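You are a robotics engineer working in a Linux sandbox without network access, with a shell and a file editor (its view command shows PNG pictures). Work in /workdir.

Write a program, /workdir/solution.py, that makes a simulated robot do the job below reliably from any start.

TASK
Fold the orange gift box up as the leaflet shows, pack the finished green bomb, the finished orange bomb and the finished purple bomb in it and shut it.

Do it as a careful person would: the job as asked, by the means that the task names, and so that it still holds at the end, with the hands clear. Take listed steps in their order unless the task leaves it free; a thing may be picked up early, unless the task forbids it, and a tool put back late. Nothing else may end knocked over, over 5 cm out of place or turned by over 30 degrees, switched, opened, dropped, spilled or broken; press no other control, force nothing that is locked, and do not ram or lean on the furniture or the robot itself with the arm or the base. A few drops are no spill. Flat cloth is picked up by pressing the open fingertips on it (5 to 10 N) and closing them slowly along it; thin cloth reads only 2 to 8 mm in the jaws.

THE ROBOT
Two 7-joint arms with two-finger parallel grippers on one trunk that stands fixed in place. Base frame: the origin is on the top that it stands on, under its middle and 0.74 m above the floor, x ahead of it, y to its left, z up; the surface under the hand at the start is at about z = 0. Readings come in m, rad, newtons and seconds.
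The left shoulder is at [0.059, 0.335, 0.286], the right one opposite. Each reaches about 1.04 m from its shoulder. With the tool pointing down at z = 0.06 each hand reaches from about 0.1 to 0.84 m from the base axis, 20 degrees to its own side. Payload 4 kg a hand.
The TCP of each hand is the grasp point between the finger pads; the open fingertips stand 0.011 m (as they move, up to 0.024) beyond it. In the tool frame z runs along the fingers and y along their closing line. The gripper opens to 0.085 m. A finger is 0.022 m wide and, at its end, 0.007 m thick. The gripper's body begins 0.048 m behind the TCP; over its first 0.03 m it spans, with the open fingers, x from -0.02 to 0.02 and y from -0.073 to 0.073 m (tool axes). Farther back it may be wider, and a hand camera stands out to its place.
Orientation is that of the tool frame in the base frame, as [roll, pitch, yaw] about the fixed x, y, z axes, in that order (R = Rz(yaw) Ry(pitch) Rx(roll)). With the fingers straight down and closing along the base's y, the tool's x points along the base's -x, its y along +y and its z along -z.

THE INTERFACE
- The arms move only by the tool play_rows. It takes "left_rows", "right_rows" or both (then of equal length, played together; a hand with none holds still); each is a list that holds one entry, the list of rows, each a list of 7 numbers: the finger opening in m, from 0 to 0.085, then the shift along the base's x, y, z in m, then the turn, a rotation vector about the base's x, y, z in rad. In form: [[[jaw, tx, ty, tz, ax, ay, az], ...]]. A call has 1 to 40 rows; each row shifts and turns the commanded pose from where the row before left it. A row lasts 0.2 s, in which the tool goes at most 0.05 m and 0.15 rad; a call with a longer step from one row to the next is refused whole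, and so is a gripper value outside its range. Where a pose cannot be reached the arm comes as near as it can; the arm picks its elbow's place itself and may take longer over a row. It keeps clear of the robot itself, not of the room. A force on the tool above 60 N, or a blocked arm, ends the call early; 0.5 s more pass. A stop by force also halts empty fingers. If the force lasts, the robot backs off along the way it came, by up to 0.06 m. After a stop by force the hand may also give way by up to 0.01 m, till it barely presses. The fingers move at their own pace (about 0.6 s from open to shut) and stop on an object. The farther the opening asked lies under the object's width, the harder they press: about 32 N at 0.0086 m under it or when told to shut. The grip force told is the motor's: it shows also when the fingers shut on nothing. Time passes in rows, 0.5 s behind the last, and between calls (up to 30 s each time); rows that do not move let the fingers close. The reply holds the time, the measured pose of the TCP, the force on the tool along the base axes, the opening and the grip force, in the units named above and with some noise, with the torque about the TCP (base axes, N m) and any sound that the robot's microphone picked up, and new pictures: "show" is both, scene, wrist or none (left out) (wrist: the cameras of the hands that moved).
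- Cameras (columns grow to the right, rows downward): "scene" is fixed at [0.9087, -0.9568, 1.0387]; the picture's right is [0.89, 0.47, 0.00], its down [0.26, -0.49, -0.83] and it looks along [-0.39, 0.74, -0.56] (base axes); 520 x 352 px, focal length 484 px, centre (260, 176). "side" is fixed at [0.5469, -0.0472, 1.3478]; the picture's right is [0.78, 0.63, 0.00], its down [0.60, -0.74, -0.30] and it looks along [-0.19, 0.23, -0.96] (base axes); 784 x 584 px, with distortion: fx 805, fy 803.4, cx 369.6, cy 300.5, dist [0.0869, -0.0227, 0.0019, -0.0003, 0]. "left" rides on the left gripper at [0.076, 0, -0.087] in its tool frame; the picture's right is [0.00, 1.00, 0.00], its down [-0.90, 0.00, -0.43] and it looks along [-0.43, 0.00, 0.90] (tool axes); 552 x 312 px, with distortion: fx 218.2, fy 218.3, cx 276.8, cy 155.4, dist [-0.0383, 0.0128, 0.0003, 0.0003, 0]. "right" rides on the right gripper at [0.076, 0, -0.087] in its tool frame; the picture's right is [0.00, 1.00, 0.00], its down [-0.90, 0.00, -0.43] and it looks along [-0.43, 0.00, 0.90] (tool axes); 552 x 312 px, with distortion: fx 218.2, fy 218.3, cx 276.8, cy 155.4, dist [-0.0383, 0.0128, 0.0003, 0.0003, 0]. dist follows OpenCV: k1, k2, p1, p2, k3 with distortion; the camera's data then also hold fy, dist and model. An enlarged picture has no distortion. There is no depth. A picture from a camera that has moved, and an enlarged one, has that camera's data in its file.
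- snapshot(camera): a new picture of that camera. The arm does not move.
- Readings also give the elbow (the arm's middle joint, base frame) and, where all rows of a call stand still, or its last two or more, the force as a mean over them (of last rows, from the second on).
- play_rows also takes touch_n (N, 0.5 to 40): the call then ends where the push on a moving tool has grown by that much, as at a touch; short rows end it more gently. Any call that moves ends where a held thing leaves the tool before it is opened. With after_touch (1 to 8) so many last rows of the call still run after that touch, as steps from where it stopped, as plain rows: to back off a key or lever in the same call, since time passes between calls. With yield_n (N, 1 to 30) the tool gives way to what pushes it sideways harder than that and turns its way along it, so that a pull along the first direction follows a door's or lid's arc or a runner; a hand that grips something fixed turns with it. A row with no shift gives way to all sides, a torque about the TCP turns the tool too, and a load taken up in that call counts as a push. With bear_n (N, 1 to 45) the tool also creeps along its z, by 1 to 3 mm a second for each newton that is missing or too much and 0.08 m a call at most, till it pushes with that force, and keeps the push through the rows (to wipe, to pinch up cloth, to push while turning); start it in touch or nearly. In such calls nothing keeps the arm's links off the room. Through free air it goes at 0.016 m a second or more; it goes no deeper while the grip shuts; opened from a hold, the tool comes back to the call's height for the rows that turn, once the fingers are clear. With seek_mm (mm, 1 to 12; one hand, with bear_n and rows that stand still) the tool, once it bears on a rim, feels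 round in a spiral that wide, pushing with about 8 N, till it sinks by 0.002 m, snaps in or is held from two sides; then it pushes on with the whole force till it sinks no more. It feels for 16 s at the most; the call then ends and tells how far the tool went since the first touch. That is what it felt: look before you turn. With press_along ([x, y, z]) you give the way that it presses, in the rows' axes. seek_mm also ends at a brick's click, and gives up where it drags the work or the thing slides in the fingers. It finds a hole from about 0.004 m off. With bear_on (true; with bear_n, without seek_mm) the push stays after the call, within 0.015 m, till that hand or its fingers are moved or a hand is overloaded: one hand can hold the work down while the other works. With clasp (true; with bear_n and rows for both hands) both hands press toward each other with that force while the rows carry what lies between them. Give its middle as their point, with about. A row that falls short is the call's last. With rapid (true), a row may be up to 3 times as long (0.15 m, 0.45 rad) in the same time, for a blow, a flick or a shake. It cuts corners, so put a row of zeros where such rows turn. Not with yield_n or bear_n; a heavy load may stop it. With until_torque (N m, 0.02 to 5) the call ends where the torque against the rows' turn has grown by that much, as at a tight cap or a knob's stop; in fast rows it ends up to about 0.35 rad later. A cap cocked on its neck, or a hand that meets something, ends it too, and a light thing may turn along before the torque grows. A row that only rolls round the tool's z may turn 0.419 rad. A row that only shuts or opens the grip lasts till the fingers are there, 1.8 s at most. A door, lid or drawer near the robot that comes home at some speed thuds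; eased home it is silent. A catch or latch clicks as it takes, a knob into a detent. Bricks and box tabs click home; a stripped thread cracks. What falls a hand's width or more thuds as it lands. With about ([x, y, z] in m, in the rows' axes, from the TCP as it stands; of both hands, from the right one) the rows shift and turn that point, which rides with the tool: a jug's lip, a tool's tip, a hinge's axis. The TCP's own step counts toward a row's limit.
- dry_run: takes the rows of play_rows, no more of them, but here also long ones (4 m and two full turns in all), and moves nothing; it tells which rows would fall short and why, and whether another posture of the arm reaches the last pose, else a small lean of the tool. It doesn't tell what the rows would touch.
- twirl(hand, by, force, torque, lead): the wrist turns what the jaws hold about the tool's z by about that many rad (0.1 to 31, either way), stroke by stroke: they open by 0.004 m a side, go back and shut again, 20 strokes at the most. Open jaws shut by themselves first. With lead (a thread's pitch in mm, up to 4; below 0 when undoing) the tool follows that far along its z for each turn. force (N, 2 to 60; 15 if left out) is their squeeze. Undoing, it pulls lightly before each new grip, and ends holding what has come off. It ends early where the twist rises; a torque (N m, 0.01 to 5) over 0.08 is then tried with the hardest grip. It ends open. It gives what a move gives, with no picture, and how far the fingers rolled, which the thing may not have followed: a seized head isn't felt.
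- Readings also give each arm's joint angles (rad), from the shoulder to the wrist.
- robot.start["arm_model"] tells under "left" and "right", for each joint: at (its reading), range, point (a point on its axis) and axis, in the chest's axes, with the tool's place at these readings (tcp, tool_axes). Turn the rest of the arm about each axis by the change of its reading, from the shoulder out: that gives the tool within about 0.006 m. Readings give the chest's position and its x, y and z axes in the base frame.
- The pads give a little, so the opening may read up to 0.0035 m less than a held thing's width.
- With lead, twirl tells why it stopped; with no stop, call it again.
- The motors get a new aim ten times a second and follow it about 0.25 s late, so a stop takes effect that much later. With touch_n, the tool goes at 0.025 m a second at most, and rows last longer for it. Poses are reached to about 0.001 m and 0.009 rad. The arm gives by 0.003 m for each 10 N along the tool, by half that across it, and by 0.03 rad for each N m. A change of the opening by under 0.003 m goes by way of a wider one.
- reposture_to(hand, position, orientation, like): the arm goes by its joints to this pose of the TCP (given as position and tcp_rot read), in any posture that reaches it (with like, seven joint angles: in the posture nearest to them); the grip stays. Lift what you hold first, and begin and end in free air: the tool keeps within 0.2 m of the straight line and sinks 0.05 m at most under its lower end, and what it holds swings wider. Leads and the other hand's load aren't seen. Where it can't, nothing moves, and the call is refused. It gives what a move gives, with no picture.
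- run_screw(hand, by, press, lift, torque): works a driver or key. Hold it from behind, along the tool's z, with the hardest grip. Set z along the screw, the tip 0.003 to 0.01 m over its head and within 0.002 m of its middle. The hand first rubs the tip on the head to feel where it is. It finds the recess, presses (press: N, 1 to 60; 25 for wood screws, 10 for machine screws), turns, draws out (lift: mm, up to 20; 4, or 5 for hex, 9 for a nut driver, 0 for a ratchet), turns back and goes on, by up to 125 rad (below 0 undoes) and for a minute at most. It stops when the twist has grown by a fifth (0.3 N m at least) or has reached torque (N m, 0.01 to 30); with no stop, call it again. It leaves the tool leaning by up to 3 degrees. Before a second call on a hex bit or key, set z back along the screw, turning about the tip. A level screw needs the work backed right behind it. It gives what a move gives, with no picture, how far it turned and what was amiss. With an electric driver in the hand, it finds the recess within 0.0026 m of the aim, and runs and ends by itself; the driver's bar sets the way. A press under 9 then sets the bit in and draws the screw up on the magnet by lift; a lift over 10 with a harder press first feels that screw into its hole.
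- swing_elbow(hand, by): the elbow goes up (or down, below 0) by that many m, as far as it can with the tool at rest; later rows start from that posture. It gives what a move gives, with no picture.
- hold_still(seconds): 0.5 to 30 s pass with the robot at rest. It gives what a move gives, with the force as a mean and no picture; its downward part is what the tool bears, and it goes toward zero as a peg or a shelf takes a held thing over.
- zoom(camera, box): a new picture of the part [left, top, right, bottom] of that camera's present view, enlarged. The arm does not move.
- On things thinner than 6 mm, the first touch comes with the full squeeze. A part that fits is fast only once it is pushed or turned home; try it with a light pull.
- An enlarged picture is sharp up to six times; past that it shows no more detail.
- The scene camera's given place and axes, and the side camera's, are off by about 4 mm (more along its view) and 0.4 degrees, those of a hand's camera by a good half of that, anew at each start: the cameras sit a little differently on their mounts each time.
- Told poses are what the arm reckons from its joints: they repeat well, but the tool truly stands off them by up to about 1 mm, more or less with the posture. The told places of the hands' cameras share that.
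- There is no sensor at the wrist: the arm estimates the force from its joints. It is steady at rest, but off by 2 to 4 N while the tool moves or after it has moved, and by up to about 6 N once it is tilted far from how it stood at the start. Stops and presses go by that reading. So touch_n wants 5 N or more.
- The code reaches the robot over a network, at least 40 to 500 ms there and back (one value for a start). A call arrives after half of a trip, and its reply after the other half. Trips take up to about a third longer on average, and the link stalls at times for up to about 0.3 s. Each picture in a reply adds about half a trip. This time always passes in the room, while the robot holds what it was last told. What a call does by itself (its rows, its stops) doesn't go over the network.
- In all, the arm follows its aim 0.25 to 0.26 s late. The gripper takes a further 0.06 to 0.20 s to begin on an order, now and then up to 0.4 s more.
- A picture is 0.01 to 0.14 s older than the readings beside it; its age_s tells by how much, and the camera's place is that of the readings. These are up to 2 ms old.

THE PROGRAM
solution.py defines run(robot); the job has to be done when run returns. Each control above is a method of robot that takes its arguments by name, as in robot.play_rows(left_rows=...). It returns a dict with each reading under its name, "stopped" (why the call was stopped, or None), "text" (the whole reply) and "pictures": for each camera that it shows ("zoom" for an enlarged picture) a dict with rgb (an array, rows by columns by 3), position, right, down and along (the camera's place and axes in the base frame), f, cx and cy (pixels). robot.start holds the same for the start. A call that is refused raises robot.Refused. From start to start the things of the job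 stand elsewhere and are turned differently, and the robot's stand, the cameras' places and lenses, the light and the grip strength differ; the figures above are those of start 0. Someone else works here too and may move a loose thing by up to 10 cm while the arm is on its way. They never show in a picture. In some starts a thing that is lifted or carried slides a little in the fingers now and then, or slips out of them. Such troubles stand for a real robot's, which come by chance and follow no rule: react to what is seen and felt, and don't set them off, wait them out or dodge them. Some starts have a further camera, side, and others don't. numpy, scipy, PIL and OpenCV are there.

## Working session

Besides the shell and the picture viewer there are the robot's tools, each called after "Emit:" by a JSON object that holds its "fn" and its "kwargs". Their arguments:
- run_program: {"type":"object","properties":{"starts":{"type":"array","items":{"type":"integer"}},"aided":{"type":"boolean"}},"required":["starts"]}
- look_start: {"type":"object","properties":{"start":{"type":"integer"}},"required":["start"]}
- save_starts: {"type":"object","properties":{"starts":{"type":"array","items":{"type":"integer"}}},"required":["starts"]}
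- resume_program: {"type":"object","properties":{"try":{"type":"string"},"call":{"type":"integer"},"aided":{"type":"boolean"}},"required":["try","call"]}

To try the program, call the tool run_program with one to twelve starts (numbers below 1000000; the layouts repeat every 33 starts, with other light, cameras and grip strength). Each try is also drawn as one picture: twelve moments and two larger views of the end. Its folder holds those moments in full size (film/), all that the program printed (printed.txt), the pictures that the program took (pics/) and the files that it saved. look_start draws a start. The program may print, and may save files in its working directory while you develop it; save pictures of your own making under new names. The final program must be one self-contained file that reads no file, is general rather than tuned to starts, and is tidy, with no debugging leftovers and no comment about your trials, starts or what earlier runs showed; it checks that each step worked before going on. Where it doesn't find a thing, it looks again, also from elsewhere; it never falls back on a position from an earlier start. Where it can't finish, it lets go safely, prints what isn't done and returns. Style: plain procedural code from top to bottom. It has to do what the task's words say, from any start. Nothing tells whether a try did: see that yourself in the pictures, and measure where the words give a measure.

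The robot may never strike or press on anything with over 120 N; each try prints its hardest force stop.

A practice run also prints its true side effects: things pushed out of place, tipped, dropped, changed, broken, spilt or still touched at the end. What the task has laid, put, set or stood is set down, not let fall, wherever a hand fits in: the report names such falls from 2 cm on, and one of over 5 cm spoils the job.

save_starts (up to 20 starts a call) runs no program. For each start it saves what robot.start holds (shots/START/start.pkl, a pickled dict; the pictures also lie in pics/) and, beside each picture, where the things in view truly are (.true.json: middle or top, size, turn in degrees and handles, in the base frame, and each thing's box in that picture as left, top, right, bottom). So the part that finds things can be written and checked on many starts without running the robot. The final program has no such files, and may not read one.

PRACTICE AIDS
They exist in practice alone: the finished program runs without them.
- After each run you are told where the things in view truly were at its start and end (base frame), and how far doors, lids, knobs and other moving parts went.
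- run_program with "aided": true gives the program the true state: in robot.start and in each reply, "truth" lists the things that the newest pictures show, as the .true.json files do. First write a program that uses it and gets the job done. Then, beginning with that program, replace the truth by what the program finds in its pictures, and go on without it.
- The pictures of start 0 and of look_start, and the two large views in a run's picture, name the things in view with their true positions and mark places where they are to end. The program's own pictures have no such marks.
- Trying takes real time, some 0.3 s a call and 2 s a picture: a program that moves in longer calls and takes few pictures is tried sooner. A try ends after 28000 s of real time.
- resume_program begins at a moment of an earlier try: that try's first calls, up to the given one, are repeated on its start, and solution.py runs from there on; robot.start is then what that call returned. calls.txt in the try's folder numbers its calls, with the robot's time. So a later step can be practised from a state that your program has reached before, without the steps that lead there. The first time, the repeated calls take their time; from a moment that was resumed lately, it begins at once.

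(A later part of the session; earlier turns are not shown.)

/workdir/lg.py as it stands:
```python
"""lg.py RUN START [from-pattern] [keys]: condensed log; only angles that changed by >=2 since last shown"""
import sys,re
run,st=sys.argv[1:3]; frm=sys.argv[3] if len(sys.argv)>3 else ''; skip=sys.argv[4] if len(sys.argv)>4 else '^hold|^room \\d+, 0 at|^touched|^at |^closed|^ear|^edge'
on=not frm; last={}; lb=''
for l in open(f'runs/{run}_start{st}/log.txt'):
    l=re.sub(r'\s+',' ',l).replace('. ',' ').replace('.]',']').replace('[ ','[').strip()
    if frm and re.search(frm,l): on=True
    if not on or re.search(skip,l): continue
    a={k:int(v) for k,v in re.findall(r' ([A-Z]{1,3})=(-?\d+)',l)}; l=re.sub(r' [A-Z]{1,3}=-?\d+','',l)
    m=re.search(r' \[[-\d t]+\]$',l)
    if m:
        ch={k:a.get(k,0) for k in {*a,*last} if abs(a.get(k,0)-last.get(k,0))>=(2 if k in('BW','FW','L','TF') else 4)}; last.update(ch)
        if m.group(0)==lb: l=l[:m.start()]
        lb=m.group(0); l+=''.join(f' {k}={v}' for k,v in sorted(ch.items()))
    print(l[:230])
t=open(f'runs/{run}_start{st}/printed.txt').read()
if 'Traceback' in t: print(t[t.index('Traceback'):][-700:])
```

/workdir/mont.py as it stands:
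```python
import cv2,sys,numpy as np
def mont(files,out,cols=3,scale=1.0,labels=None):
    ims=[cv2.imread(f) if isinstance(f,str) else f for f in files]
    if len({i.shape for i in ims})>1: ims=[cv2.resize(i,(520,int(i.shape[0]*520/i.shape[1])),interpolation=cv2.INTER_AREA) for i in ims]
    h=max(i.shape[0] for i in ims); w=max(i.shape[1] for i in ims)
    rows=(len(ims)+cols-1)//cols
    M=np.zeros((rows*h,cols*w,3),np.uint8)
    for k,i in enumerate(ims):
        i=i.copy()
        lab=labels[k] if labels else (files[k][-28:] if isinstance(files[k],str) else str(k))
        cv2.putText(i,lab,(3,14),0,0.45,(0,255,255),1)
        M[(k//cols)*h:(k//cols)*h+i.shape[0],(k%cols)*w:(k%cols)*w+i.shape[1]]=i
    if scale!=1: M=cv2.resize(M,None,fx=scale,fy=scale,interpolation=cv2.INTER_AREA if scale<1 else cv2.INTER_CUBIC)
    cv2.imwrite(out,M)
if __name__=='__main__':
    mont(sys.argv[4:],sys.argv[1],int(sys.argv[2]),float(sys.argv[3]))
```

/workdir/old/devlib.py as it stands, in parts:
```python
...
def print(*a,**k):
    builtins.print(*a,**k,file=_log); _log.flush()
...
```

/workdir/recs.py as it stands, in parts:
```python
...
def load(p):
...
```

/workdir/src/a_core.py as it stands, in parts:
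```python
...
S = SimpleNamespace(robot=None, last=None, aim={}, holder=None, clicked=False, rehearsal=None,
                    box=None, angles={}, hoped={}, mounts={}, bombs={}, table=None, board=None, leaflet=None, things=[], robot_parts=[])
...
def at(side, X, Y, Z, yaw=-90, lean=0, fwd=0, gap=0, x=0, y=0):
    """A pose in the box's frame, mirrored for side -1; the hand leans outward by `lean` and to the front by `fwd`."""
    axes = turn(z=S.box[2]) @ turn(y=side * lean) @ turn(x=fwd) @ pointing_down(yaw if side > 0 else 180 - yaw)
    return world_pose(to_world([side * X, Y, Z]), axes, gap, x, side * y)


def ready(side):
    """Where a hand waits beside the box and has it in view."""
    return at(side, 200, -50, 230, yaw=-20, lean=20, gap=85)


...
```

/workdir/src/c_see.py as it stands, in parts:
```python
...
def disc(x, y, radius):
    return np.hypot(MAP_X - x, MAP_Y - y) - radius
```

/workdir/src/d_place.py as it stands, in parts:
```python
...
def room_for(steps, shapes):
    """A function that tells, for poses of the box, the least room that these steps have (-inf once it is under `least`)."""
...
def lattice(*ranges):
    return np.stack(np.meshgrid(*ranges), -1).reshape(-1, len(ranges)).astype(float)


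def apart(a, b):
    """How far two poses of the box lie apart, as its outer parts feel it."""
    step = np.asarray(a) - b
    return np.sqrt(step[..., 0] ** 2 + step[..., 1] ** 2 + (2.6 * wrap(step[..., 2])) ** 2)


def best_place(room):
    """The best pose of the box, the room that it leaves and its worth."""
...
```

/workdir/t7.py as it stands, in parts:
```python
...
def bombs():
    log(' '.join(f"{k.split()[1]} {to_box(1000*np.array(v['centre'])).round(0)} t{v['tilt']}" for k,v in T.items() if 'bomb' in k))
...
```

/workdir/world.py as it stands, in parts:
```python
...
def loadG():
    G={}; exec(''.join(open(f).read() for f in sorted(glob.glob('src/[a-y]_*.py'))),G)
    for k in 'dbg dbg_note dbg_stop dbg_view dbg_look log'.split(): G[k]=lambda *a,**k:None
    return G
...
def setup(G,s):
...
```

```bash
cd /workdir && for n in 47 58 51 63; do echo "=== $n"; python3 lg.py 057 $n | cut -c1-330 | head -16; done; cat world.py plan1.py | cut -c1-240; ls shots/14 shots/14/pics
```

```text
=== 47
layout 14
room -197, 8 at [250 -20 162] [204 -101 58]
pushed to [152.1 -31.4 100.4] r [228 -64 130] F[-0 0 0] g0 [153 -45 81]
STOP a pose is out of reach left hand out of reach, approached as far as the arm can: row 18 (row 18: the arm would meet the robot's body; short by 0.008 m and 0.0 rad)
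FAILED creasing the front wall: a pose is out of reach
== creasing the front wall
room -193, 8 at [250 -20 162]
STOP a pose is out of reach left hand out of reach, approached as far as the arm can: row 18 (row 18: the arm would meet the robot's body; short by 0.008 m and 0.0 rad)
FAILED creasing the front wall: a pose is out of reach
== creasing the front wall
room -193, 8 at [250 -20 162]
STOP a pose is out of reach left hand out of reach, approached as far as the arm can: row 18 (row 18: the arm would meet the robot's body; short by 0.008 m and 0.0 rad)
FAILED creasing the front wall: a pose is out of reach
== creasing the front wall
room -193, 8 at [250 -20 162]
STOP a pose is out of reach left hand out of reach, approached as far as the arm can: row 18 (row 18: the arm would meet the robot's body; short by 0.008 m and 0.0 rad)
=== 58
layout 25
room -218, -3 at [230 -46 155] [168 -54 68]
pushed to [107.2 -15.2 99.4] r [188 -65 131] F[0 0 1] g0 [102 -23 97]
STOP a pose is out of reach left hand out of reach, approached as far as the arm can: row 19 (row 19: the arm would meet the robot's body; short by 0.036 m and 0.0 rad)
FAILED creasing the front wall: a pose is out of reach
== creasing the front wall
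room -165, -3 at [230 -46 155]
STOP a pose is out of reach left hand out of reach, approached as far as the arm can: row 19 (row 19: the arm would meet the robot's body; short by 0.034 m and 0.0 rad)
FAILED creasing the front wall: a pose is out of reach
== creasing the front wall
room -165, -3 at [230 -46 155]
STOP a pose is out of reach left hand out of reach, approached as far as the arm can: row 19 (row 19: the arm would meet the robot's body; short by 0.036 m and 0.0 rad)
FAILED creasing the front wall: a pose is out of reach
== creasing the front wall
room -165, -3 at [230 -46 155]
STOP a pose is out of reach left hand out of reach, approached as far as the arm can: row 19 (row 19: the arm would meet the robot's body; short by 0.036 m and 0.0 rad)
=== 51
layout 18
room -110, -3 at [230 66 35] [138 99 -89]
pushed to [118.5 164.9 -58 ] l [172 180 131] F[0 1 -0] g0 [135 174 -71]
pushed to [128.4 211.2 -31 ] l [109 245 132] F[0 0 -1] g0 [113 252 -49]
pushed to [194.7 281.3 -6.6] l [228 -59 132] F[-0 0 -0] g0 [191 285 -25]
pushed to [142.7 219.6 -22.9] l [44 295 132] F[-0 1 -0] g0 [154 238 -24]
pushed to [139.6 215.2 -27.1] l [44 296 131] F[-1 1 -2] g0 [143 217 -26]
pushed to [258.3 182.4 11.7] r [-168 -86 130] F[0 0 0] g0 [263 188 5]
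pushed to [226.2 136.1 -0 ] l [138 215 131] F[0 0 -1] g0 [241 141 2]
pushed to [291 89.1 33.4] r [-188 64 129] F[-0 -0 -0] g0 [288 82 31]
pushed to [242.1 66.3 39.9] r [169 83 130] F[1 0 -2] g0 [249 60 39]
STOP a pose is out of reach left hand out of reach, approached as far as the arm can: row 21 (row 21: the arm would meet the robot's body; short by 0.022 m and 0.0 rad)
FAILED creasing the front wall: a pose is out of reach
== creasing the front wall
room -35, -3 at [230 66 35]
pushed to [236.2 65.5 35.2] l [-79 -135 130] F[1 1 -2] g0 [236 63 37]
=== 63
layout 30
room -174, -5 at [170 66 -11] [141 80 -81]
pushed to [100.5 47.1 -66.2] r [-141 217 130] F[0 0 1] g0 [105 67 -73]
pushed to [185.9 76.7 -31.5] l [228 -63 131] F[3 0 -1] g0 [196 88 -45]
pushed to [180.9 64.7 -45.7] l [-45 299 131] F[2 2 -1] g0 [185 69 -46]
STOP a pose is out of reach right hand out of reach, approached as far as the arm can: row 4 (row 4: the arm would meet the other arm; short by 0.01 m and 0.0 rad)
FAILED creasing the front wall: a pose is out of reach [165 32 -37]
STOP a pose is out of reach right hand out of reach, approached as far as the arm can: row 4 (row 4: the arm would meet the other arm; short by 0.011 m and 0.0 rad)
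== creasing the front wall
room -65, -5 at [170 66 -11]
pushed to [143.1 58.6 -30.7] l [168 84 131] F[3 0 -0] g0 [148 55 -33]
pushed to [177.1 68.4 -19.4] l [187 -64 129] F[3 2 -0] g0 [177 74 -23]
pushed to [168.5 76.9 -14.7] r [111 245 130] F[1 0 1] g0 [168 78 -18]
pushed to [170.7 68.1 -12.9] r [-227 61 130] F[0 1 0] g0 [168 71 -15]
pushed to [169.5 66.1 -12.4] r [-227 60 131] F[1 -0 1] g0 [168 68 -14]
STOP a pose is out of reach left hand out of reach, approached as far as the arm can: row 24 (row 24: the arm would meet the robot's body; short by 0.006 m and 0.052 rad)
"""true layouts for offline planning"""
import json,glob,numpy as np
def loadG():
    G={}; exec(''.join(open(f).read() for f in sorted(glob.glob('src/[a-y]_*.py'))),G)
    for k in 'dbg dbg_note dbg_stop dbg_view dbg_look log'.split(): G[k]=lambda *a,**k:None
    return G
TAB={int(k):v for k,v in json.load(open('tables.json')).items()}
TAB.update({2:[0,432,-660],23:[0,476,-404],28:[-45,372,-505],29:[-45,372,-505],18:[0,730,-500],30:[0,730,-520]})
def truth(s):
    d={}
    for f in glob.glob(f'shots/{s}/pics/*.true.json'):
        for t in json.load(open(f))['things']: d[t['name']]=t
    return d
def setup(G,s):
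    S=G['S']; d=truth(s); X,Y=G['MAP_X'],G['MAP_Y']; cos,sin=G['cos'],G['sin']
    def rect(cx,cy,a,hu,hv): return (abs((X-cx)*cos(a)+(Y-cy)*sin(a))<hu)&(abs(-(X-cx)*sin(a)+(Y-cy)*cos(a))<hv)
    a,e,v0=TAB[s][:3]; a=round(a/45)*45; u,v=e-400,v0+550
    S.table=-G['distance_from'](rect(u*cos(a)-v*sin(a),u*sin(a)+v*cos(a),a,400,550))
    B={c:1000*np.array(d[f'finished {c} bomb']['centre']) for c in('green','orange','purple')}; S.bombs=B; w=B['purple']-B['green']
    S.things=[(np.min([G['disc'](*p[:2],30) for p in B.values()],0),74),(G['distance_from'](rect(*B['orange'][:2],G['angle_of'](*w[:2]),140,60)),13)]
    if s in(18,30): cx,cy,a={18:(571,-46,-104),30:(568,135,-94)}[s]; S.things.append((G['distance_from'](rect(cx,cy,a,265,90)),280))
    S.robot_parts=[(np.minimum(np.minimum(G['disc'](60,330,55),G['disc'](60,-330,55)),G['disc'](0,0,35)),400)]
    b=d['orange gift box']; S.box=np.array([1000*b['centre'][0],1000*b['centre'][1],b['yaw']])
    for h in G['HANDS']: S.aim[h]=G['ready'](1)
    S.last={h+k:v for h in G['HANDS'] for k,v in(('_position',[0,0,0]),('_tcp_rot',[0,0,0]),('_finger_gap',0))}
"""offline: placement + push plan for true layouts"""
from world import *; import time,sys
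G=loadG(); globals().update({k:v for k,v in G.items() if not k.startswith('__')})
rng=np.random.default_rng(0)
for n in map(int,sys.argv[1:]):
    setup(G,n); S.angles={}; t=time.time()
    rooms={side: room_for([(hold_back_wall, -side), (crease_front_wall, -side, 6), (crease_back_wall, -side), (hold_side_flap, side),
        (stand_back_wall, side), (fold_back_wall, side, 159), (fold_front_wall, side, 158)],[{}, {'back': 25}, {'back': 60}, {'back': 155, 'lid': -10}]) for side in (1, -1)}
    B={s:best_place(rooms[s]) for s in rooms}; s=max(B,key=lambda s:B[s][2]); goal,m,_=B[s]; room=rooms[s]
    o=f"{n} {S.box.round()} m{room(S.box[None])[0]:.0f} -> s{s} {goal} m{m:.0f} ({time.time()-t:.0f}s)"
    for count in range(16):
        if room(S.box[None])[0]>min(m,20)-5-count/2: break
        p=plan_push(goal)
        if not p: o+=' stuck'; break
        d=apart(p[3][-1],S.box); S.box=p[3][-1]+rng.normal(size=3)*[1,1,.5]*d*.06; o+=f" {p[0][0]}{d:.0f}"
    print(o,S.box.round(),'m%.0f'%room(S.box[None])[0],'%.0fs'%(time.time()-t),flush=True)
shots/14:
pics
start.pkl

shots/14/pics:
000_left.json
000_left.png
000_left.true.json
000_right.json
000_right.png
000_right.true.json
000_scene.json
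000_scene.png
000_scene.true.json
000_side.json
000_side.png
000_side.true.json
```

```bash
cd /workdir && python3 - <<'E'
from mont import mont
import glob
f=[sorted(glob.glob(f'shots/{n}/pics/*scene.png'))[0] for n in (14,25,28,29,18,30)]
mont(f,'v/a.png',3,1.0,[str(n) for n in (14,25,28,29,18,30)])
E
```

```text
(no output)
```

View /workdir/v/a.png

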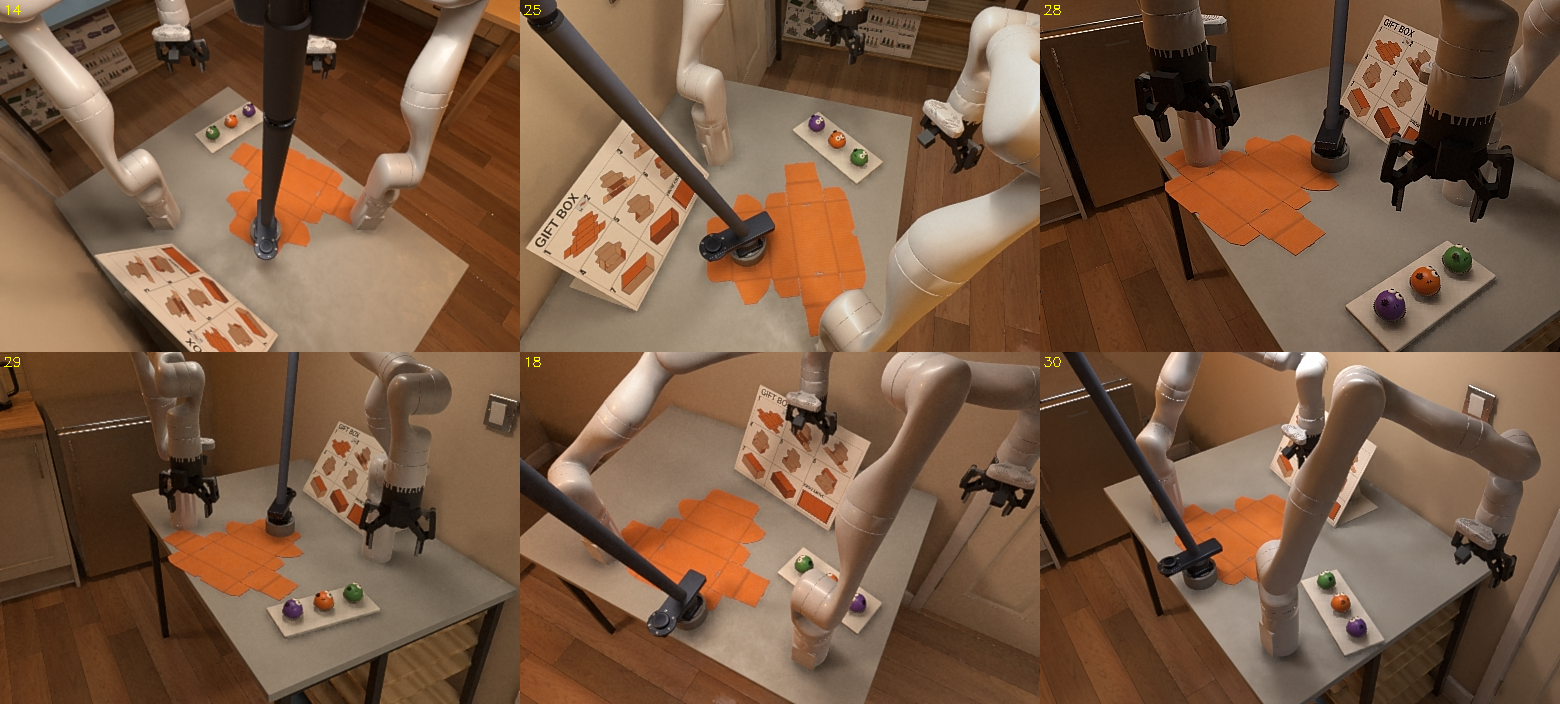

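```bash
cd /workdir && cat > plan2.py <<'E'
"""offline: best place per stage, with binding limits"""
from world import *; import time,sys,cv2
G=loadG(); globals().update({k:v for k,v in G.items() if not k.startswith('__')})
def stages(side):
    W={'front':90,'back':90}; E={**W,**ears((1,-1),(1,-1),90)}
    def sw(s): return {('outer',s):90,('top',s):90,('inner',s):90}
    F={**E,**sw(1),**sw(-1)}; P={**F,('wing',1):100,('wing',-1):100,'lid':-25,'tuck':45}
    def side_room(s,A): return room_for([(hold_floor,s,36,16,4),(crease_side,s,7),(square_front_wall,s),(square_back_wall,s,88),(roll_side,s,False)],[A,{**A,('outer',s):50}])
    return dict(
     walls=room_for([(hold_back_wall,-side),(crease_front_wall,-side,6),(crease_back_wall,-side),(hold_side_flap,side),(stand_back_wall,side),(fold_back_wall,side,159),(fold_front_wall,side,158)],[{}, {'back': 25}, {'back': 60}, {'back': 155, 'lid': -10}]),
     crease=room_for([(hold_back_wall,-side),(crease_front_wall,-side,6),(crease_back_wall,-side)],[{}, {'back': 25}]),
     stand=room_for([(hold_side_flap,side),(stand_back_wall,side),(fold_back_wall,side,159),(fold_front_wall,side,158)],[{}, {'back': 25}, {'back': 60}, {'back': 155, 'lid': -10}]),
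     ears=room_for([(hold_floor,side),(fold_ears,side,{1:165,-1:165})],[W]), side1=side_room(side,E), side2=side_room(side,{**E,**sw(-side)}),
     wing=room_for([(hold_floor,side,22,50),(fold_wing,side,171)],[F]), tuck=room_for([(hold_floor,side,22,50),(crease_tuck,side)],[F,{**F,'lid':-58}]),
     pack=room_for([(reach_in,1),(reach_in,-1),(bend_lid,side,-28,45),(shut_lid,side,25,68)],[P]))
def why(room,box):
    lim=[c.cell_contents for c in room.__closure__ if isinstance(c.cell_contents,list)][0]
    return ' '.join('%s%.0f'%(f.__name__[0],f(box[None],*a)[0]) for f,*a in lim)
if __name__=='__main__':
  for n in map(int,sys.argv[2:]):
    setup(G,n); S.angles={}; print('layout',n,S.box.round(),[p[:2].round() for p in S.bombs.values()])
    if sys.argv[1]=='free': S.things=[(disc(0,0,-1000),0)]+S.things[2:]
    for side in (1,-1):
        for k,room in stages(side).items():
            b,m,_=best_place(room); print(f'  {side:2} {k:6} {b} m{m:.0f} | {why(room,b)}',flush=True)
E
sed -i 's/rect(cx,cy,a,265,90)/rect(cx,cy,a,215,90)/' world.py
(python3 plan2.py all 25 18 > o1.txt &  python3 plan2.py all 28 30 > o2.txt; wait); cat o1.txt o2.txt
```

```text
layout 25 [168. -54.  68.] [array([414.,  87.]), array([395., 175.]), array([375., 263.])]
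   1 walls  [230. -46. 155.] m-3 | t-1 c1 a29 b-3 a116 b11
   1 crease [280. -86. 135.] m17 | t18 c18 a42 b36 a113 b17
   1 stand  [230. -46. 155.] m-3 | t-1 c1 a29 b-3 a174 b113
   1 ears   [205. 240.  78.] m34 | t190 c35 a86 b34 a106 b36
   1 side1  [220. -60.  -2.] m32 | t83 c34 a63 b53 a110 b32
   1 side2  [220. -60.  -2.] m32 | t83 c34 a63 b53 a110 b32
   1 wing   [200. -54.  65.] m28 | t131 c70 a31 b28 a59 b119
   1 tuck   [245. -54.  88.] m27 | t71 c27 a94 b70 a111 b81
   1 pack   [200.  -6. 155.] m25 | t125 c53 a25 b26 a56 b76
  -1 walls  [360. -34.  58.] m-17 | t43 c-17 a94 b-12 a-12 b-1
  -1 crease [ 235. -132. -162.] m26 | t29 c26 a41 b51 a97 b136
  -1 stand  [ 185.  -68. -169.] m3 | t114 c6 a26 b11 a3 b95
  -1 ears   [ 220. -106.  109.] m28 | t43 c93 a124 b68 a28 b35
  -1 side1  [245.  20. 112.] m29 | t114 c59 a75 b29 a29 b51
  -1 side2  [245.  20. 112.] m29 | t114 c59 a75 b29 a29 b51
  -1 wing   [260. -86.  99.] m32 | t32 c64 a149 b65 a33 b65
  -1 tuck   [250. -72.  88.] m34 | t57 c34 a151 b70 a36 b76
  -1 pack   [340. -80.  75.] m1 | t1 c1 a2 b1 a5 b46
layout 18 [138.  99. -89.] [array([ 263., -218.]), array([ 241., -305.]), array([ 219., -392.])]
   1 walls  [ 315.  212. -169.] m-4 | t239 c-1 a6 b-4 a-4 b4
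   1 crease [250.  40.  35.] m31 | t227 c31 a31 b125 a32 b36
   1 stand  [ 210.  128. -108.] m14 | t227 c15 a40 b14 a19 b93
   1 ears   [195.  94.  62.] m41 | t199 c49 a43 b41 a96 b111
   1 side1  [265. 160.  65.] m30 | t271 c80 a30 b35 a119 b56
   1 side2  [265. 160.  65.] m30 | t271 c127 a30 b35 a119 b56
   1 wing   [180. 100.  65.] m30 | t187 c39 a30 b39 a99 b116
   1 tuck   [250.  92.  88.] m31 | t287 c33 a31 b69 a153 b35
   1 pack   [285.  40. -88.] m2 | t323 c86 a2 b2 a19 b3
  -1 walls  [330. 232. 108.] m1 | t191 c6 a18 b93 a3 b1
  -1 crease [295. 140. 105.] m31 | t259 c32 a65 b31 a56 b126
  -1 stand  [330. 234. 108.] m1 | t191 c4 a20 b109 a2 b1
  -1 ears   [ 210.  100. -131.] m34 | t199 c44 a152 b39 a47 b34
  -1 side1  [ 170.   52. -162.] m28 | t143 c28 a131 b33 a41 b37
  -1 side2  [ 170.   52. -162.] m28 | t143 c28 a131 b33 a41 b37
  -1 wing   [ 145.   80. -145.] m31 | t123 c32 a137 b31 a79 b41
  -1 tuck   [235. 126.  89.] m35 | t275 c35 a78 b76 a42 b74
  -1 pack   [155.  14.  35.] m7 | t135 c8 a54 b7 a12 b8
layout 28 [ 175. -195.   59.] [array([312., 305.]), array([380., 246.]), array([449., 188.])]
   1 walls  [265.  -6. 165.] m12 | t12 c46 a16 b13 a77 b17
   1 crease [280. -60. 129.] m27 | t38 c31 a27 b27 a120 b74
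   1 stand  [265.  -6. 165.] m12 | t12 c46 a16 b13 a134 b116
   1 ears   [ 250. -174.   58.] m25 | t26 c30 a67 b25 a26 b120
   1 side1  [ 225. -148.   82.] m27 | t32 c47 a28 b34 a27 b121
   1 side2  [ 225. -148.   82.] m27 | t32 c47 a28 b34 a27 b121
   1 wing   [ 230. -166.   71.] m29 | t29 c29 a37 b72 a29 b114
   1 tuck   [ 235. -126.   88.] m32 | t35 c32 a62 b74 a74 b162
   1 pack   [200.  -6. 155.] m25 | t131 c53 a25 b26 a56 b106
  -1 walls  [370. -68.  45.] m5 | t23 c12 a52 b33 a5 b6
  -1 crease [280. -74.  28.] m30 | t69 c30 a73 b157 a31 b32
  -1 stand  [370. -68.  45.] m5 | t23 c12 a144 b33 a5 b6
  -1 ears   [ 230. -126.  105.] m29 | t29 c110 a141 b177 a32 b29
  -1 side1  [300. -52. 105.] m29 | t29 c40 a123 b83 a29 b123
  -1 side2  [340. -20.  95.] m32 | t32 c54 a140 b67 a32 b134
  -1 wing   [ 255. -100.   99.] m31 | t32 c131 a151 b150 a31 b57
  -1 tuck   [ 260. -100.   89.] m30 | t35 c48 a142 b158 a30 b66
  -1 pack   [315.  46. -88.] m17 | t97 c20 a24 b26 a17 b26
layout 30 [141.  80. -81.] [array([ 270., -258.]), array([ 249., -346.]), array([ 229., -433.])]
   1 walls  [165.  80.  -8.] m-5 | t59 c-5 a-3 b2 a45 b-3
   1 crease [230.  28.  35.] m19 | t207 c23 a19 b125 a19 b29
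   1 stand  [175.  72.  -8.] m-1 | t67 c0 a-1 b-1 a44 b7
   1 ears   [225. 208.  79.] m29 | t251 c83 a77 b29 a119 b52
   1 side1  [265. 340.  65.] m36 | t143 c79 a37 b36 a46 b39
   1 side2  [265. 340.  65.] m36 | t143 c79 a37 b36 a46 b39
   1 wing   [190.  80.  65.] m38 | t195 c57 a38 b43 a96 b94
   1 tuck   [225.  88.  72.] m34 | t239 c34 a36 b58 a122 b50
   1 pack   [255. -68. 148.] m0 | t231 c46 a0 b13 a42 b4
  -1 walls  [220.  80.  42.] m-16 | t203 c-16 a95 b-14 a48 b-12
  -1 crease [265. 174. 119.] m26 | t231 c28 a30 b26 a69 b114
  -1 stand  [130.  48. 178.] m-5 | t23 c-5 a118 b18 a-3 b-5
  -1 ears   [300. 214. -98.] m37 | t271 c115 a152 b39 a37 b38
  -1 side1  [ 365.  294. -102.] m40 | t191 c58 a69 b40 a46 b40
  -1 side2  [ 365.  294. -102.] m40 | t191 c58 a69 b40 a46 b40
  -1 wing   [180.  66. 119.] m28 | t183 c102 a30 b122 a38 b28
  -1 tuck   [230. 114.  89.] m28 | t271 c28 a81 b36 a42 b65
  -1 pack   [135.  80.  48.] m-5 | t123 c17 a-1 b26 a-5 b-1
```

```bash
cd /workdir && (python3 plan2.py free 25 18 > o1.txt &  python3 plan2.py free 28 30 > o2.txt; wait); cat o1.txt o2.txt | grep -E "layout|walls|pack|stand"; python3 - <<'E'
import pickle,numpy as np
np.set_printoptions(precision=3,suppress=True,linewidth=200)
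s=pickle.load(open('shots/25/start.pkl','rb'))
print(s.keys()); print(s['arm_model'])
E
```

```text
layout 25 [168. -54.  68.] [array([414.,  87.]), array([395., 175.]), array([375., 263.])]
   1 walls  [400.  52. -79.] m27 | t32 c229 a39 b130 a27 b107
   1 stand  [ 440.   86. -148.] m30 | t40 c237 a30 b75 a56 b462
   1 pack   [200.  -6. 155.] m25 | t125 c53 a25 b26 a56 b106
  -1 walls  [310.   6.  15.] m29 | t32 c94 a41 b258 a35 b29
  -1 stand  [370. 160.  75.] m31 | t52 c34 a142 b247 a33 b31
  -1 pack   [405.  34.  82.] m28 | t29 c272 a28 b157 a37 b79
layout 18 [138.  99. -89.] [array([ 263., -218.]), array([ 241., -305.]), array([ 219., -392.])]
   1 walls  [ 315.  212. -169.] m-4 | t239 c-1 a6 b-4 a-4 b4
   1 stand  [ 210.  128. -108.] m14 | t227 c15 a40 b14 a19 b93
   1 pack   [285.  40. -88.] m2 | t323 c92 a2 b2 a19 b3
  -1 walls  [330. 232. 108.] m1 | t191 c6 a18 b93 a3 b1
  -1 stand  [330. 234. 108.] m1 | t191 c4 a20 b109 a2 b1
  -1 pack   [155.  14.  35.] m7 | t135 c8 a54 b7 a12 b8
layout 28 [ 175. -195.   59.] [array([312., 305.]), array([380., 246.]), array([449., 188.])]
   1 walls  [ 330.  -46. -102.] m29 | t35 c157 a29 b36 a31 b67
   1 stand  [ 390.  -28. -138.] m28 | t29 c206 a28 b60 a122 b412
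   1 pack   [200.  -6. 155.] m25 | t131 c53 a25 b26 a56 b106
  -1 walls  [310.   6.  15.] m29 | t38 c94 a41 b258 a35 b29
  -1 stand  [405.   0.  48.] m27 | t54 c143 a141 b398 a27 b29
  -1 pack   [405.  26.  82.] m26 | t29 c274 a26 b155 a39 b75
layout 30 [141.  80. -81.] [array([ 270., -258.]), array([ 249., -346.]), array([ 229., -433.])]
   1 walls  [ 325. -200.   85.] m11 | t143 c11 a15 b12 a53 b113
   1 stand  [ 380. -372.  -39.] m27 | t67 c27 a27 b93 a65 b60
   1 pack   [155. -14. 145.] m8 | t135 c8 a12 b8 a54 b12
  -1 walls  [ 430. -260.  112.] m2 | t163 c11 a2 b8 a2 b78
  -1 stand  [ 430. -300.  108.] m5 | t123 c52 a5 b37 a5 b83
  -1 pack   [ 365. -280.  135.] m-1 | t155 c131 a6 b-1 a13 b6
dict_keys(['stopped', 'text', 'clock', 'left_position', 'left_tcp_rot', 'left_contact_force', 'left_moment', 'left_finger_gap', 'left_grip_force', 'left_joint angles', 'left_elbow', 'right_position', 'right_tcp_rot', 'right_contact_force', 'right_moment', 'right_finger_gap', 'right_grip_force', 'right_joint angles', 'right_elbow', 'chest position', 'chest axes', 'pictures', 'arm_model'])
{'left': {'at': [-0.62971, 0.45501, -1.0479, 1.68337, 0.41382, 1.24407, 2.63213], 'range': [[-3.05433, 3.05433], [-2.19911, 2.19911], [-3.05433, 3.05433], [0.03491, 2.53073], [-3.05433, 3.05433], [-2.04204, 2.04204], [-3.05433, 3.05433]], 'point': [[0.06, 0.33, -0.1283], [0.0568, 0.3343, 0.0], [0.1278, 0.3939, 0.189], [0.2004, 0.4429, 0.3804], [0.3707, 0.341, 0.3164], [0.4582, 0.2919, 0.2826], [0.4585, 0.2917, 0.1151]], 'axis': [[0.0, 0.0, -1.0], [-0.589, 0.8082, 0.0], [0.3551, 0.2588, 0.8983], [0.3348, 0.862, -0.3807], [0.8274, -0.4623, -0.319], [0.4879, 0.8729, 0.0004], [0.002, -0.0006, -1.0]], 'slides': [False, False, False, False, False, False, False], 'tcp': [0.4588, 0.2916, -0.0269], 'tool_axes':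 [[-1.0, 0.0002, -0.002], [0.0002, 1.0, -0.0006], [0.002, -0.0006, -1.0]]}, 'right': {'at': [0.08412, 0.41155, -0.60528, 1.55526, 0.24155, 1.2507, 2.41571], 'range': [[-3.05433, 3.05433], [-2.19911, 2.19911], [-3.05433, 3.05433], [0.03491, 2.53073], [-3.05433, 3.05433], [-2.04204, 2.04204], [-3.05433, 3.05433]], 'point': [[0.06, -0.33, -0.1283], [0.0605, -0.3354, 0.0], [0.1449, -0.3346, 0.1928], [0.225, -0.3226, 0.3871], [0.3691, -0.1862, 0.323], [0.4441, -0.1193, 0.2896], [0.4439, -0.1191, 0.1222]], 'axis': [[0.0, 0.0, 1.0], [-0.084, 0.9965, 0.0], [-0.3987, -0.0336, -0.9165], [-0.5887, 0.7756, 0.2277], [-0.7093, -0.6308, 0.3147], [-0.6644, 0.7474, 0.0006], [0.0005, -0.0004, 1.0]], 'slides': [False, False, False, False, False, False, False], 'tcp': [0.4438, -0.119, -0.0199], 'tool_axes': [[-1.0, -0.0008, 0.0005], [-0.0008, 1.0, 0.0004], [-0.0005, 0.0004, -1.0]]}}
```

```bash
cd /workdir && cat > plan3.py <<'E'
"""offline: which poses bind; effect of leaving ready() out"""
from plan2 import *
import plan2
real_ready=G['ready']
def no_ready(side): return at(side,60,0,260)
if __name__=='__main__':
  for n in map(int,sys.argv[1:]):
    setup(G,n); S.angles={}; print('layout',n)
    G['ready']=no_ready
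    for side in (1,-1):
        R=stages(side); R['front']=room_for([(hold_side_flap,side),(fold_front_wall,side,158)],[{'back':90}])
        R['back']=room_for([(hold_side_flap,side),(stand_back_wall,side),(fold_back_wall,side,159)],[{'back': 25}, {'back': 60}, {'back': 155, 'lid': -10}])
        P={'front':90,'back':90,**ears((1,-1),(1,-1),90),**{(k,s):90 for k in('outer','top','inner','wing') for s in(1,-1)},'lid':-25,'tuck':45}
        R['in']=room_for([(reach_in,1),(reach_in,-1)],[P]); R['shut']=room_for([(bend_lid,side,-28,45),(shut_lid,side,25,68)],[P])
        for k in ('walls','stand','back','front','in','shut'):
            b,m,_=best_place(R[k]); print(f'  {side:2} {k:6} {b} m{m:.0f} | {why(R[k],b)}',flush=True)
E
(python3 plan3.py 25 18 > o1.txt &  python3 plan3.py 14 30 > o2.txt; wait); cat o1.txt o2.txt
```

```text
layout 25
   1 walls  [230. -46. 155.] m-3 | t-1 c1 a29 b-3 a116 b11
   1 stand  [ 190. -154.    2.] m-0 | t43 c-0 a-0 b25 a2 b60
   1 back   [ 200. -134.   -2.] m18 | t46 c20 a74 b18 a159 b27
   1 front  [185. -40. 119.] m28 | t29 c61 a54 b28 a31 b130
   1 in     [170. -54.  88.] m37 | t125 c51 a85 b92 a37 b92
   1 shut   [ 210. -154.   18.] m26 | t43 c68 a46 b26 a53 b28
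  -1 walls  [ 185.  -66. -169.] m4 | t114 c4 a28 b7 a4 b96
  -1 stand  [ 185.  -68. -169.] m3 | t114 c6 a26 b11 a3 b95
  -1 back   [235. -54.   5.] m-1 | t23 c-1 a101 b31 a64 b0
  -1 front  [ 215. -126.   75.] m26 | t57 c27 a31 b35 a26 b86
  -1 in     [170. -54.  88.] m37 | t125 c51 a85 b92 a37 b92
  -1 shut   [ 145. -100.   -8.] m23 | t102 c29 a27 b30 a52 b23
layout 18
   1 walls  [185.  66. -11.] m4 | t79 c7 a4 b36 a28 b7
   1 stand  [ 195.  134. -112.] m24 | t207 c25 a24 b36 a24 b93
   1 back   [ 205.  134. -112.] m29 | t215 c31 a29 b33 a34 b105
   1 front  [230. 128. 108.] m30 | t247 c46 a30 b89 a61 b32
   1 in     [160.  72.  88.] m27 | t199 c35 a27 b90 a92 b90
   1 shut   [ 260.  180. -142.] m17 | t239 c132 a23 b17 a17 b19
  -1 walls  [330. 232. 108.] m2 | t191 c6 a18 b93 a3 b2
  -1 stand  [330. 234. 108.] m2 | t191 c4 a20 b109 a2 b2
  -1 back   [350. 232. 105.] m24 | t191 c24 a46 b136 a28 b60
  -1 front  [180. 114.  62.] m29 | t183 c30 a29 b101 a84 b75
  -1 in     [160.  72.  88.] m27 | t199 c35 a27 b90 a92 b90
  -1 shut   [210. 154. 162.] m26 | t183 c68 a53 b28 a46 b26
layout 14
   1 walls  [250. -20. 162.] m8 | t12 c21 a18 b8 a134 b17
   1 stand  [250. -20. 162.] m8 | t12 c21 a18 b8 a149 b40
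   1 back   [ 210. -140.   -2.] m26 | t38 c29 a69 b26 a158 b31
   1 front  [235. -12. 109.] m26 | t26 c40 a72 b28 a30 b150
   1 in     [210. -92.  88.] m29 | t77 c90 a108 b141 a29 b141
   1 shut   [ 210. -154.   18.] m26 | t49 c68 a46 b26 a53 b28
  -1 walls  [ 195.  -60. -168.] m4 | t119 c12 a21 b4 a4 b104
  -1 stand  [ 195.  -60. -168.] m4 | t119 c12 a21 b4 a4 b104
  -1 back   [240. -60.   2.] m4 | t15 c4 a84 b35 a57 b4
  -1 front  [ 225. -108.   75.] m30 | t69 c40 a30 b35 a36 b108
  -1 in     [210. -92.  88.] m29 | t77 c90 a108 b141 a29 b141
  -1 shut   [ 145. -100.   -8.] m23 | t108 c29 a27 b30 a52 b23
layout 30
   1 walls  [175.  72.  -8.] m-1 | t67 c0 a-1 b-1 a44 b7
   1 stand  [ 175.  134. -115.] m8 | t183 c11 a8 b8 a18 b85
   1 back   [ 185.  140. -112.] m17 | t195 c17 a22 b27 a17 b86
   1 front  [145. 134.   2.] m39 | t39 c79 a46 b77 a176 b44
   1 in     [165.  60.  88.] m33 | t203 c41 a33 b58 a87 b58
   1 shut   [ 210. -128.   21.] m14 | t183 c15 a47 b14 a44 b14
  -1 walls  [220.  80.  42.] m-16 | t203 c-16 a95 b-14 a58 b-12
  -1 stand  [190. 152. 178.] m-5 | t83 c-0 a3 b60 a-2 b-5
  -1 back   [320. 186.  95.] m7 | t219 c7 a41 b129 a7 b7
  -1 front  [180.  86.  61.] m28 | t183 c35 a28 b108 a71 b73
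  -1 in     [165.  60.  88.] m33 | t203 c41 a33 b58 a87 b58
  -1 shut   [210. 154. 162.] m26 | t183 c68 a53 b28 a46 b26
```

```bash
cd /workdir && cat > plan4.py <<'E'
from plan2 import *
def no_ready(side): return at(side,60,0,260)
def either(*rooms): return lambda b,least=-np.inf: np.max([r(b,least) for r in rooms],0)
def every(*rooms): return lambda b,least=-np.inf: np.min([r(b,least) for r in rooms],0)
if __name__=='__main__':
  for n in map(int,sys.argv[1:]):
    setup(G,n); S.angles={}; print('layout',n,S.box.round())
    G['ready']=no_ready
    R={}
    for side in (1,-1):
        R['crease',side]=room_for([(hold_back_wall,side),(crease_front_wall,side,6),(crease_back_wall,side)],[{}, {'back': 25}])
        R['front',side]=room_for([(hold_side_flap,side),(fold_front_wall,side,158)],[{'back':90}])
        R['back',side]=room_for([(hold_side_flap,side),(stand_back_wall,side),(fold_back_wall,side,159)],[{'back': 25}, {'back': 60}, {'back': 155, 'lid': -10}])
    for ks in (('back','crease','front'),('back','front'),('back','crease')):
        room=every(*[either(R[k,1],R[k,-1]) for k in ks])
        L=lattice(range(100,520,10),range(-360,361,12),range(-175,180,7)); m=room(L,-12); out=[]
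        for i in np.argsort(-m):
            if m[i]<-12 or len(out)>3: break
            if all(apart(L[i],L[j])>120 for j in out): out.append(i)
        print(ks)
        for i in out: print('  ',L[i],'m%.0f'%m[i],' | '.join(f'{k}{s} {why(R[k,s],L[i])}' for k in ks for s in [max((1,-1),key=lambda s:R[k,s](L[i][None])[0])]),flush=True)
E
(python3 plan4.py 25 18 > o1.txt &  python3 plan4.py 14 30 > o2.txt; wait); cat o1.txt o2.txt
```

```text
layout 25 [168. -54.  68.]
('back', 'crease', 'front')
   [ 180.  -72. -168.] m2 back-1 t117 c2 a22 b20 a3 b94 | crease1 t117 c2 a72 b19 a165 b121 | front1 t63 c7 a65 b10 a153 b28
   [240. -36. 154.] m-9 back1 t-9 c-9 a100 b0 a172 b107 | crease1 t77 c-9 a14 b36 a52 b127 | front1 t-9 c-9 a30 b29 a172 b107
   [ 330. -132.   42.] m-11 back-1 t-11 c-1 a141 b10 a-10 b-11 | crease-1 t9 c-11 a127 b41 a42 b155 | front-1 t-11 c-1 a141 b10 a46 b152
('back', 'front')
   [ 180.  -72. -168.] m2 back-1 t117 c2 a22 b20 a3 b94 | front1 t63 c7 a65 b10 a153 b28
   [260. -72. -98.] m-3 back1 t54 c-3 a21 b83 a10 b23 | front1 t54 c3 a-2 b16 a10 b23
   [180. -84. -63.] m-5 back-1 t4 c19 a18 b102 a-5 b-5 | front-1 t4 c143 a18 b102 a97 b-0
   [ 210.   96. -105.] m-9 back1 t210 c-9 a43 b16 a-5 b21 | front1 t210 c-9 a90 b-3 a-5 b21
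('back', 'crease')
   [ 260. -132.  -98.] m7 back1 t12 c15 a7 b62 a36 b30 | crease-1 t12 c15 a32 b135 a70 b18
   [ 180.  -72. -168.] m2 back-1 t117 c2 a22 b20 a3 b94 | crease1 t117 c2 a72 b19 a165 b121
   [240. -36. 154.] m-9 back1 t-9 c-9 a100 b0 a172 b107 | crease1 t77 c-9 a14 b36 a52 b127
   [ 230. -168.   -7.] m-9 back1 t-1 c25 a61 b-6 a146 b46 | crease-1 t-1 c-9 a157 b86 a51 b-1
layout 14 [ 204. -101.   58.]
('back', 'crease', 'front')
   [250. -24. 161.] m6 back1 t6 c26 a107 b6 a152 b40 | crease-1 t83 c26 a84 b21 a132 b17 | front1 t6 c26 a21 b42 a152 b40
   [ 170.  -72. -168.] m-2 back-1 t128 c-1 a29 b25 a-2 b85 | crease1 t128 c-1 a72 b11 a170 b112 | front1 t77 c52 a65 b2 a157 b32
   [180. -96. -63.] m-3 back-1 t1 c18 a20 b100 a-3 b12 | crease-1 t80 c1 a64 b132 a101 b25 | front-1 t1 c138 a20 b100 a103 b11
   [ 260.  -96. -105.] m-9 back1 t52 c6 a1 b58 a57 b-2 | crease-1 t46 c-9 a18 b138 a43 b-3 | front1 t52 c6 a-6 b16 a57 b-2
('back', 'front')
   [250. -24. 161.] m6 back1 t6 c26 a107 b6 a152 b40 | front1 t6 c26 a21 b42 a152 b40
   [ 340.  348. -147.] m6 back-1 t9 c6 a85 b21 a23 b15 | front-1 t9 c42 a85 b21 a10 b95
   [ 220.  192. -105.] m0 back1 t128 c0 a69 b9 a47 b107 | front1 t128 c35 a140 b11 a47 b107
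   [260. -60. -98.] m-1 back1 t69 c-1 a25 b89 a6 b29 | front1 t69 c-1 a5 b9 a6 b29
('back', 'crease')
   [ 260. -132.  -98.] m7 back1 t18 c38 a7 b62 a36 b35 | crease-1 t18 c15 a32 b152 a70 b18
   [250. -24. 161.] m6 back1 t6 c26 a107 b6 a152 b40 | crease-1 t83 c26 a84 b21 a132 b17
   [ 240. -156.   -7.] m4 back1 t4 c42 a65 b8 a138 b38 | crease-1 t4 c23 a168 b92 a61 b7
   [ 170.  -72. -168.] m-2 back-1 t128 c-1 a29 b25 a-2 b85 | crease1 t128 c-1 a72 b11 a170 b112
layout 30 [141.  80. -81.]
('back', 'crease', 'front')
   [ 180.  144. -112.] m6 back1 t191 c11 a21 b19 a14 b78 | crease1 t191 c6 a119 b53 a32 b107 | front1 t191 c139 a122 b41 a14 b78
   [180.  72.  -7.] m-5 back1 t71 c1 a-4 b-5 a45 b2 | crease-1 t155 c6 a157 b94 a76 b27 | front1 t71 c39 a9 b81 a45 b2
   [ 480. -312.  -77.] m-7 back1 t111 c-1 a-7 b149 a39 b-6 | crease1 t111 c-1 a4 b17 a24 b22 | front1 t111 c-1 a11 b28 a39 b-6
   [190. 156. 175.] m-11 back-1 t83 c-10 a-11 b55 a4 b7 | crease-1 t167 c-10 a13 b-6 a45 b66 | front-1 t83 c35 a-11 b55 a41 b57
('back', 'front')
   [ 190.  144. -112.] m15 back1 t199 c15 a25 b31 a23 b90 | front1 t199 c134 a122 b41 a23 b90
   [180.  72.  -7.] m-5 back1 t71 c1 a-4 b-5 a45 b2 | front1 t71 c39 a9 b81 a45 b2
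   [ 480. -312.  -77.] m-7 back1 t111 c-1 a-7 b149 a39 b-6 | front1 t111 c-1 a11 b28 a39 b-6
   [ 210.  -60. -168.] m-7 back-1 t103 c-7 a11 b3 a-2 b-4 | front-1 t103 c3 a11 b3 a8 b121
('back', 'crease')
   [ 180.  144. -112.] m6 back1 t191 c11 a21 b19 a14 b78 | crease1 t191 c6 a119 b53 a32 b107
   [180.  72.  -7.] m-5 back1 t71 c1 a-4 b-5 a45 b2 | crease-1 t155 c6 a157 b94 a76 b27
   [ 480. -312.  -77.] m-7 back1 t111 c-1 a-7 b149 a39 b-6 | crease1 t111 c-1 a4 b17 a24 b22
   [190. 156. 175.] m-11 back-1 t83 c-10 a-11 b55 a4 b7 | crease-1 t167 c-10 a13 b-6 a45 b66
```

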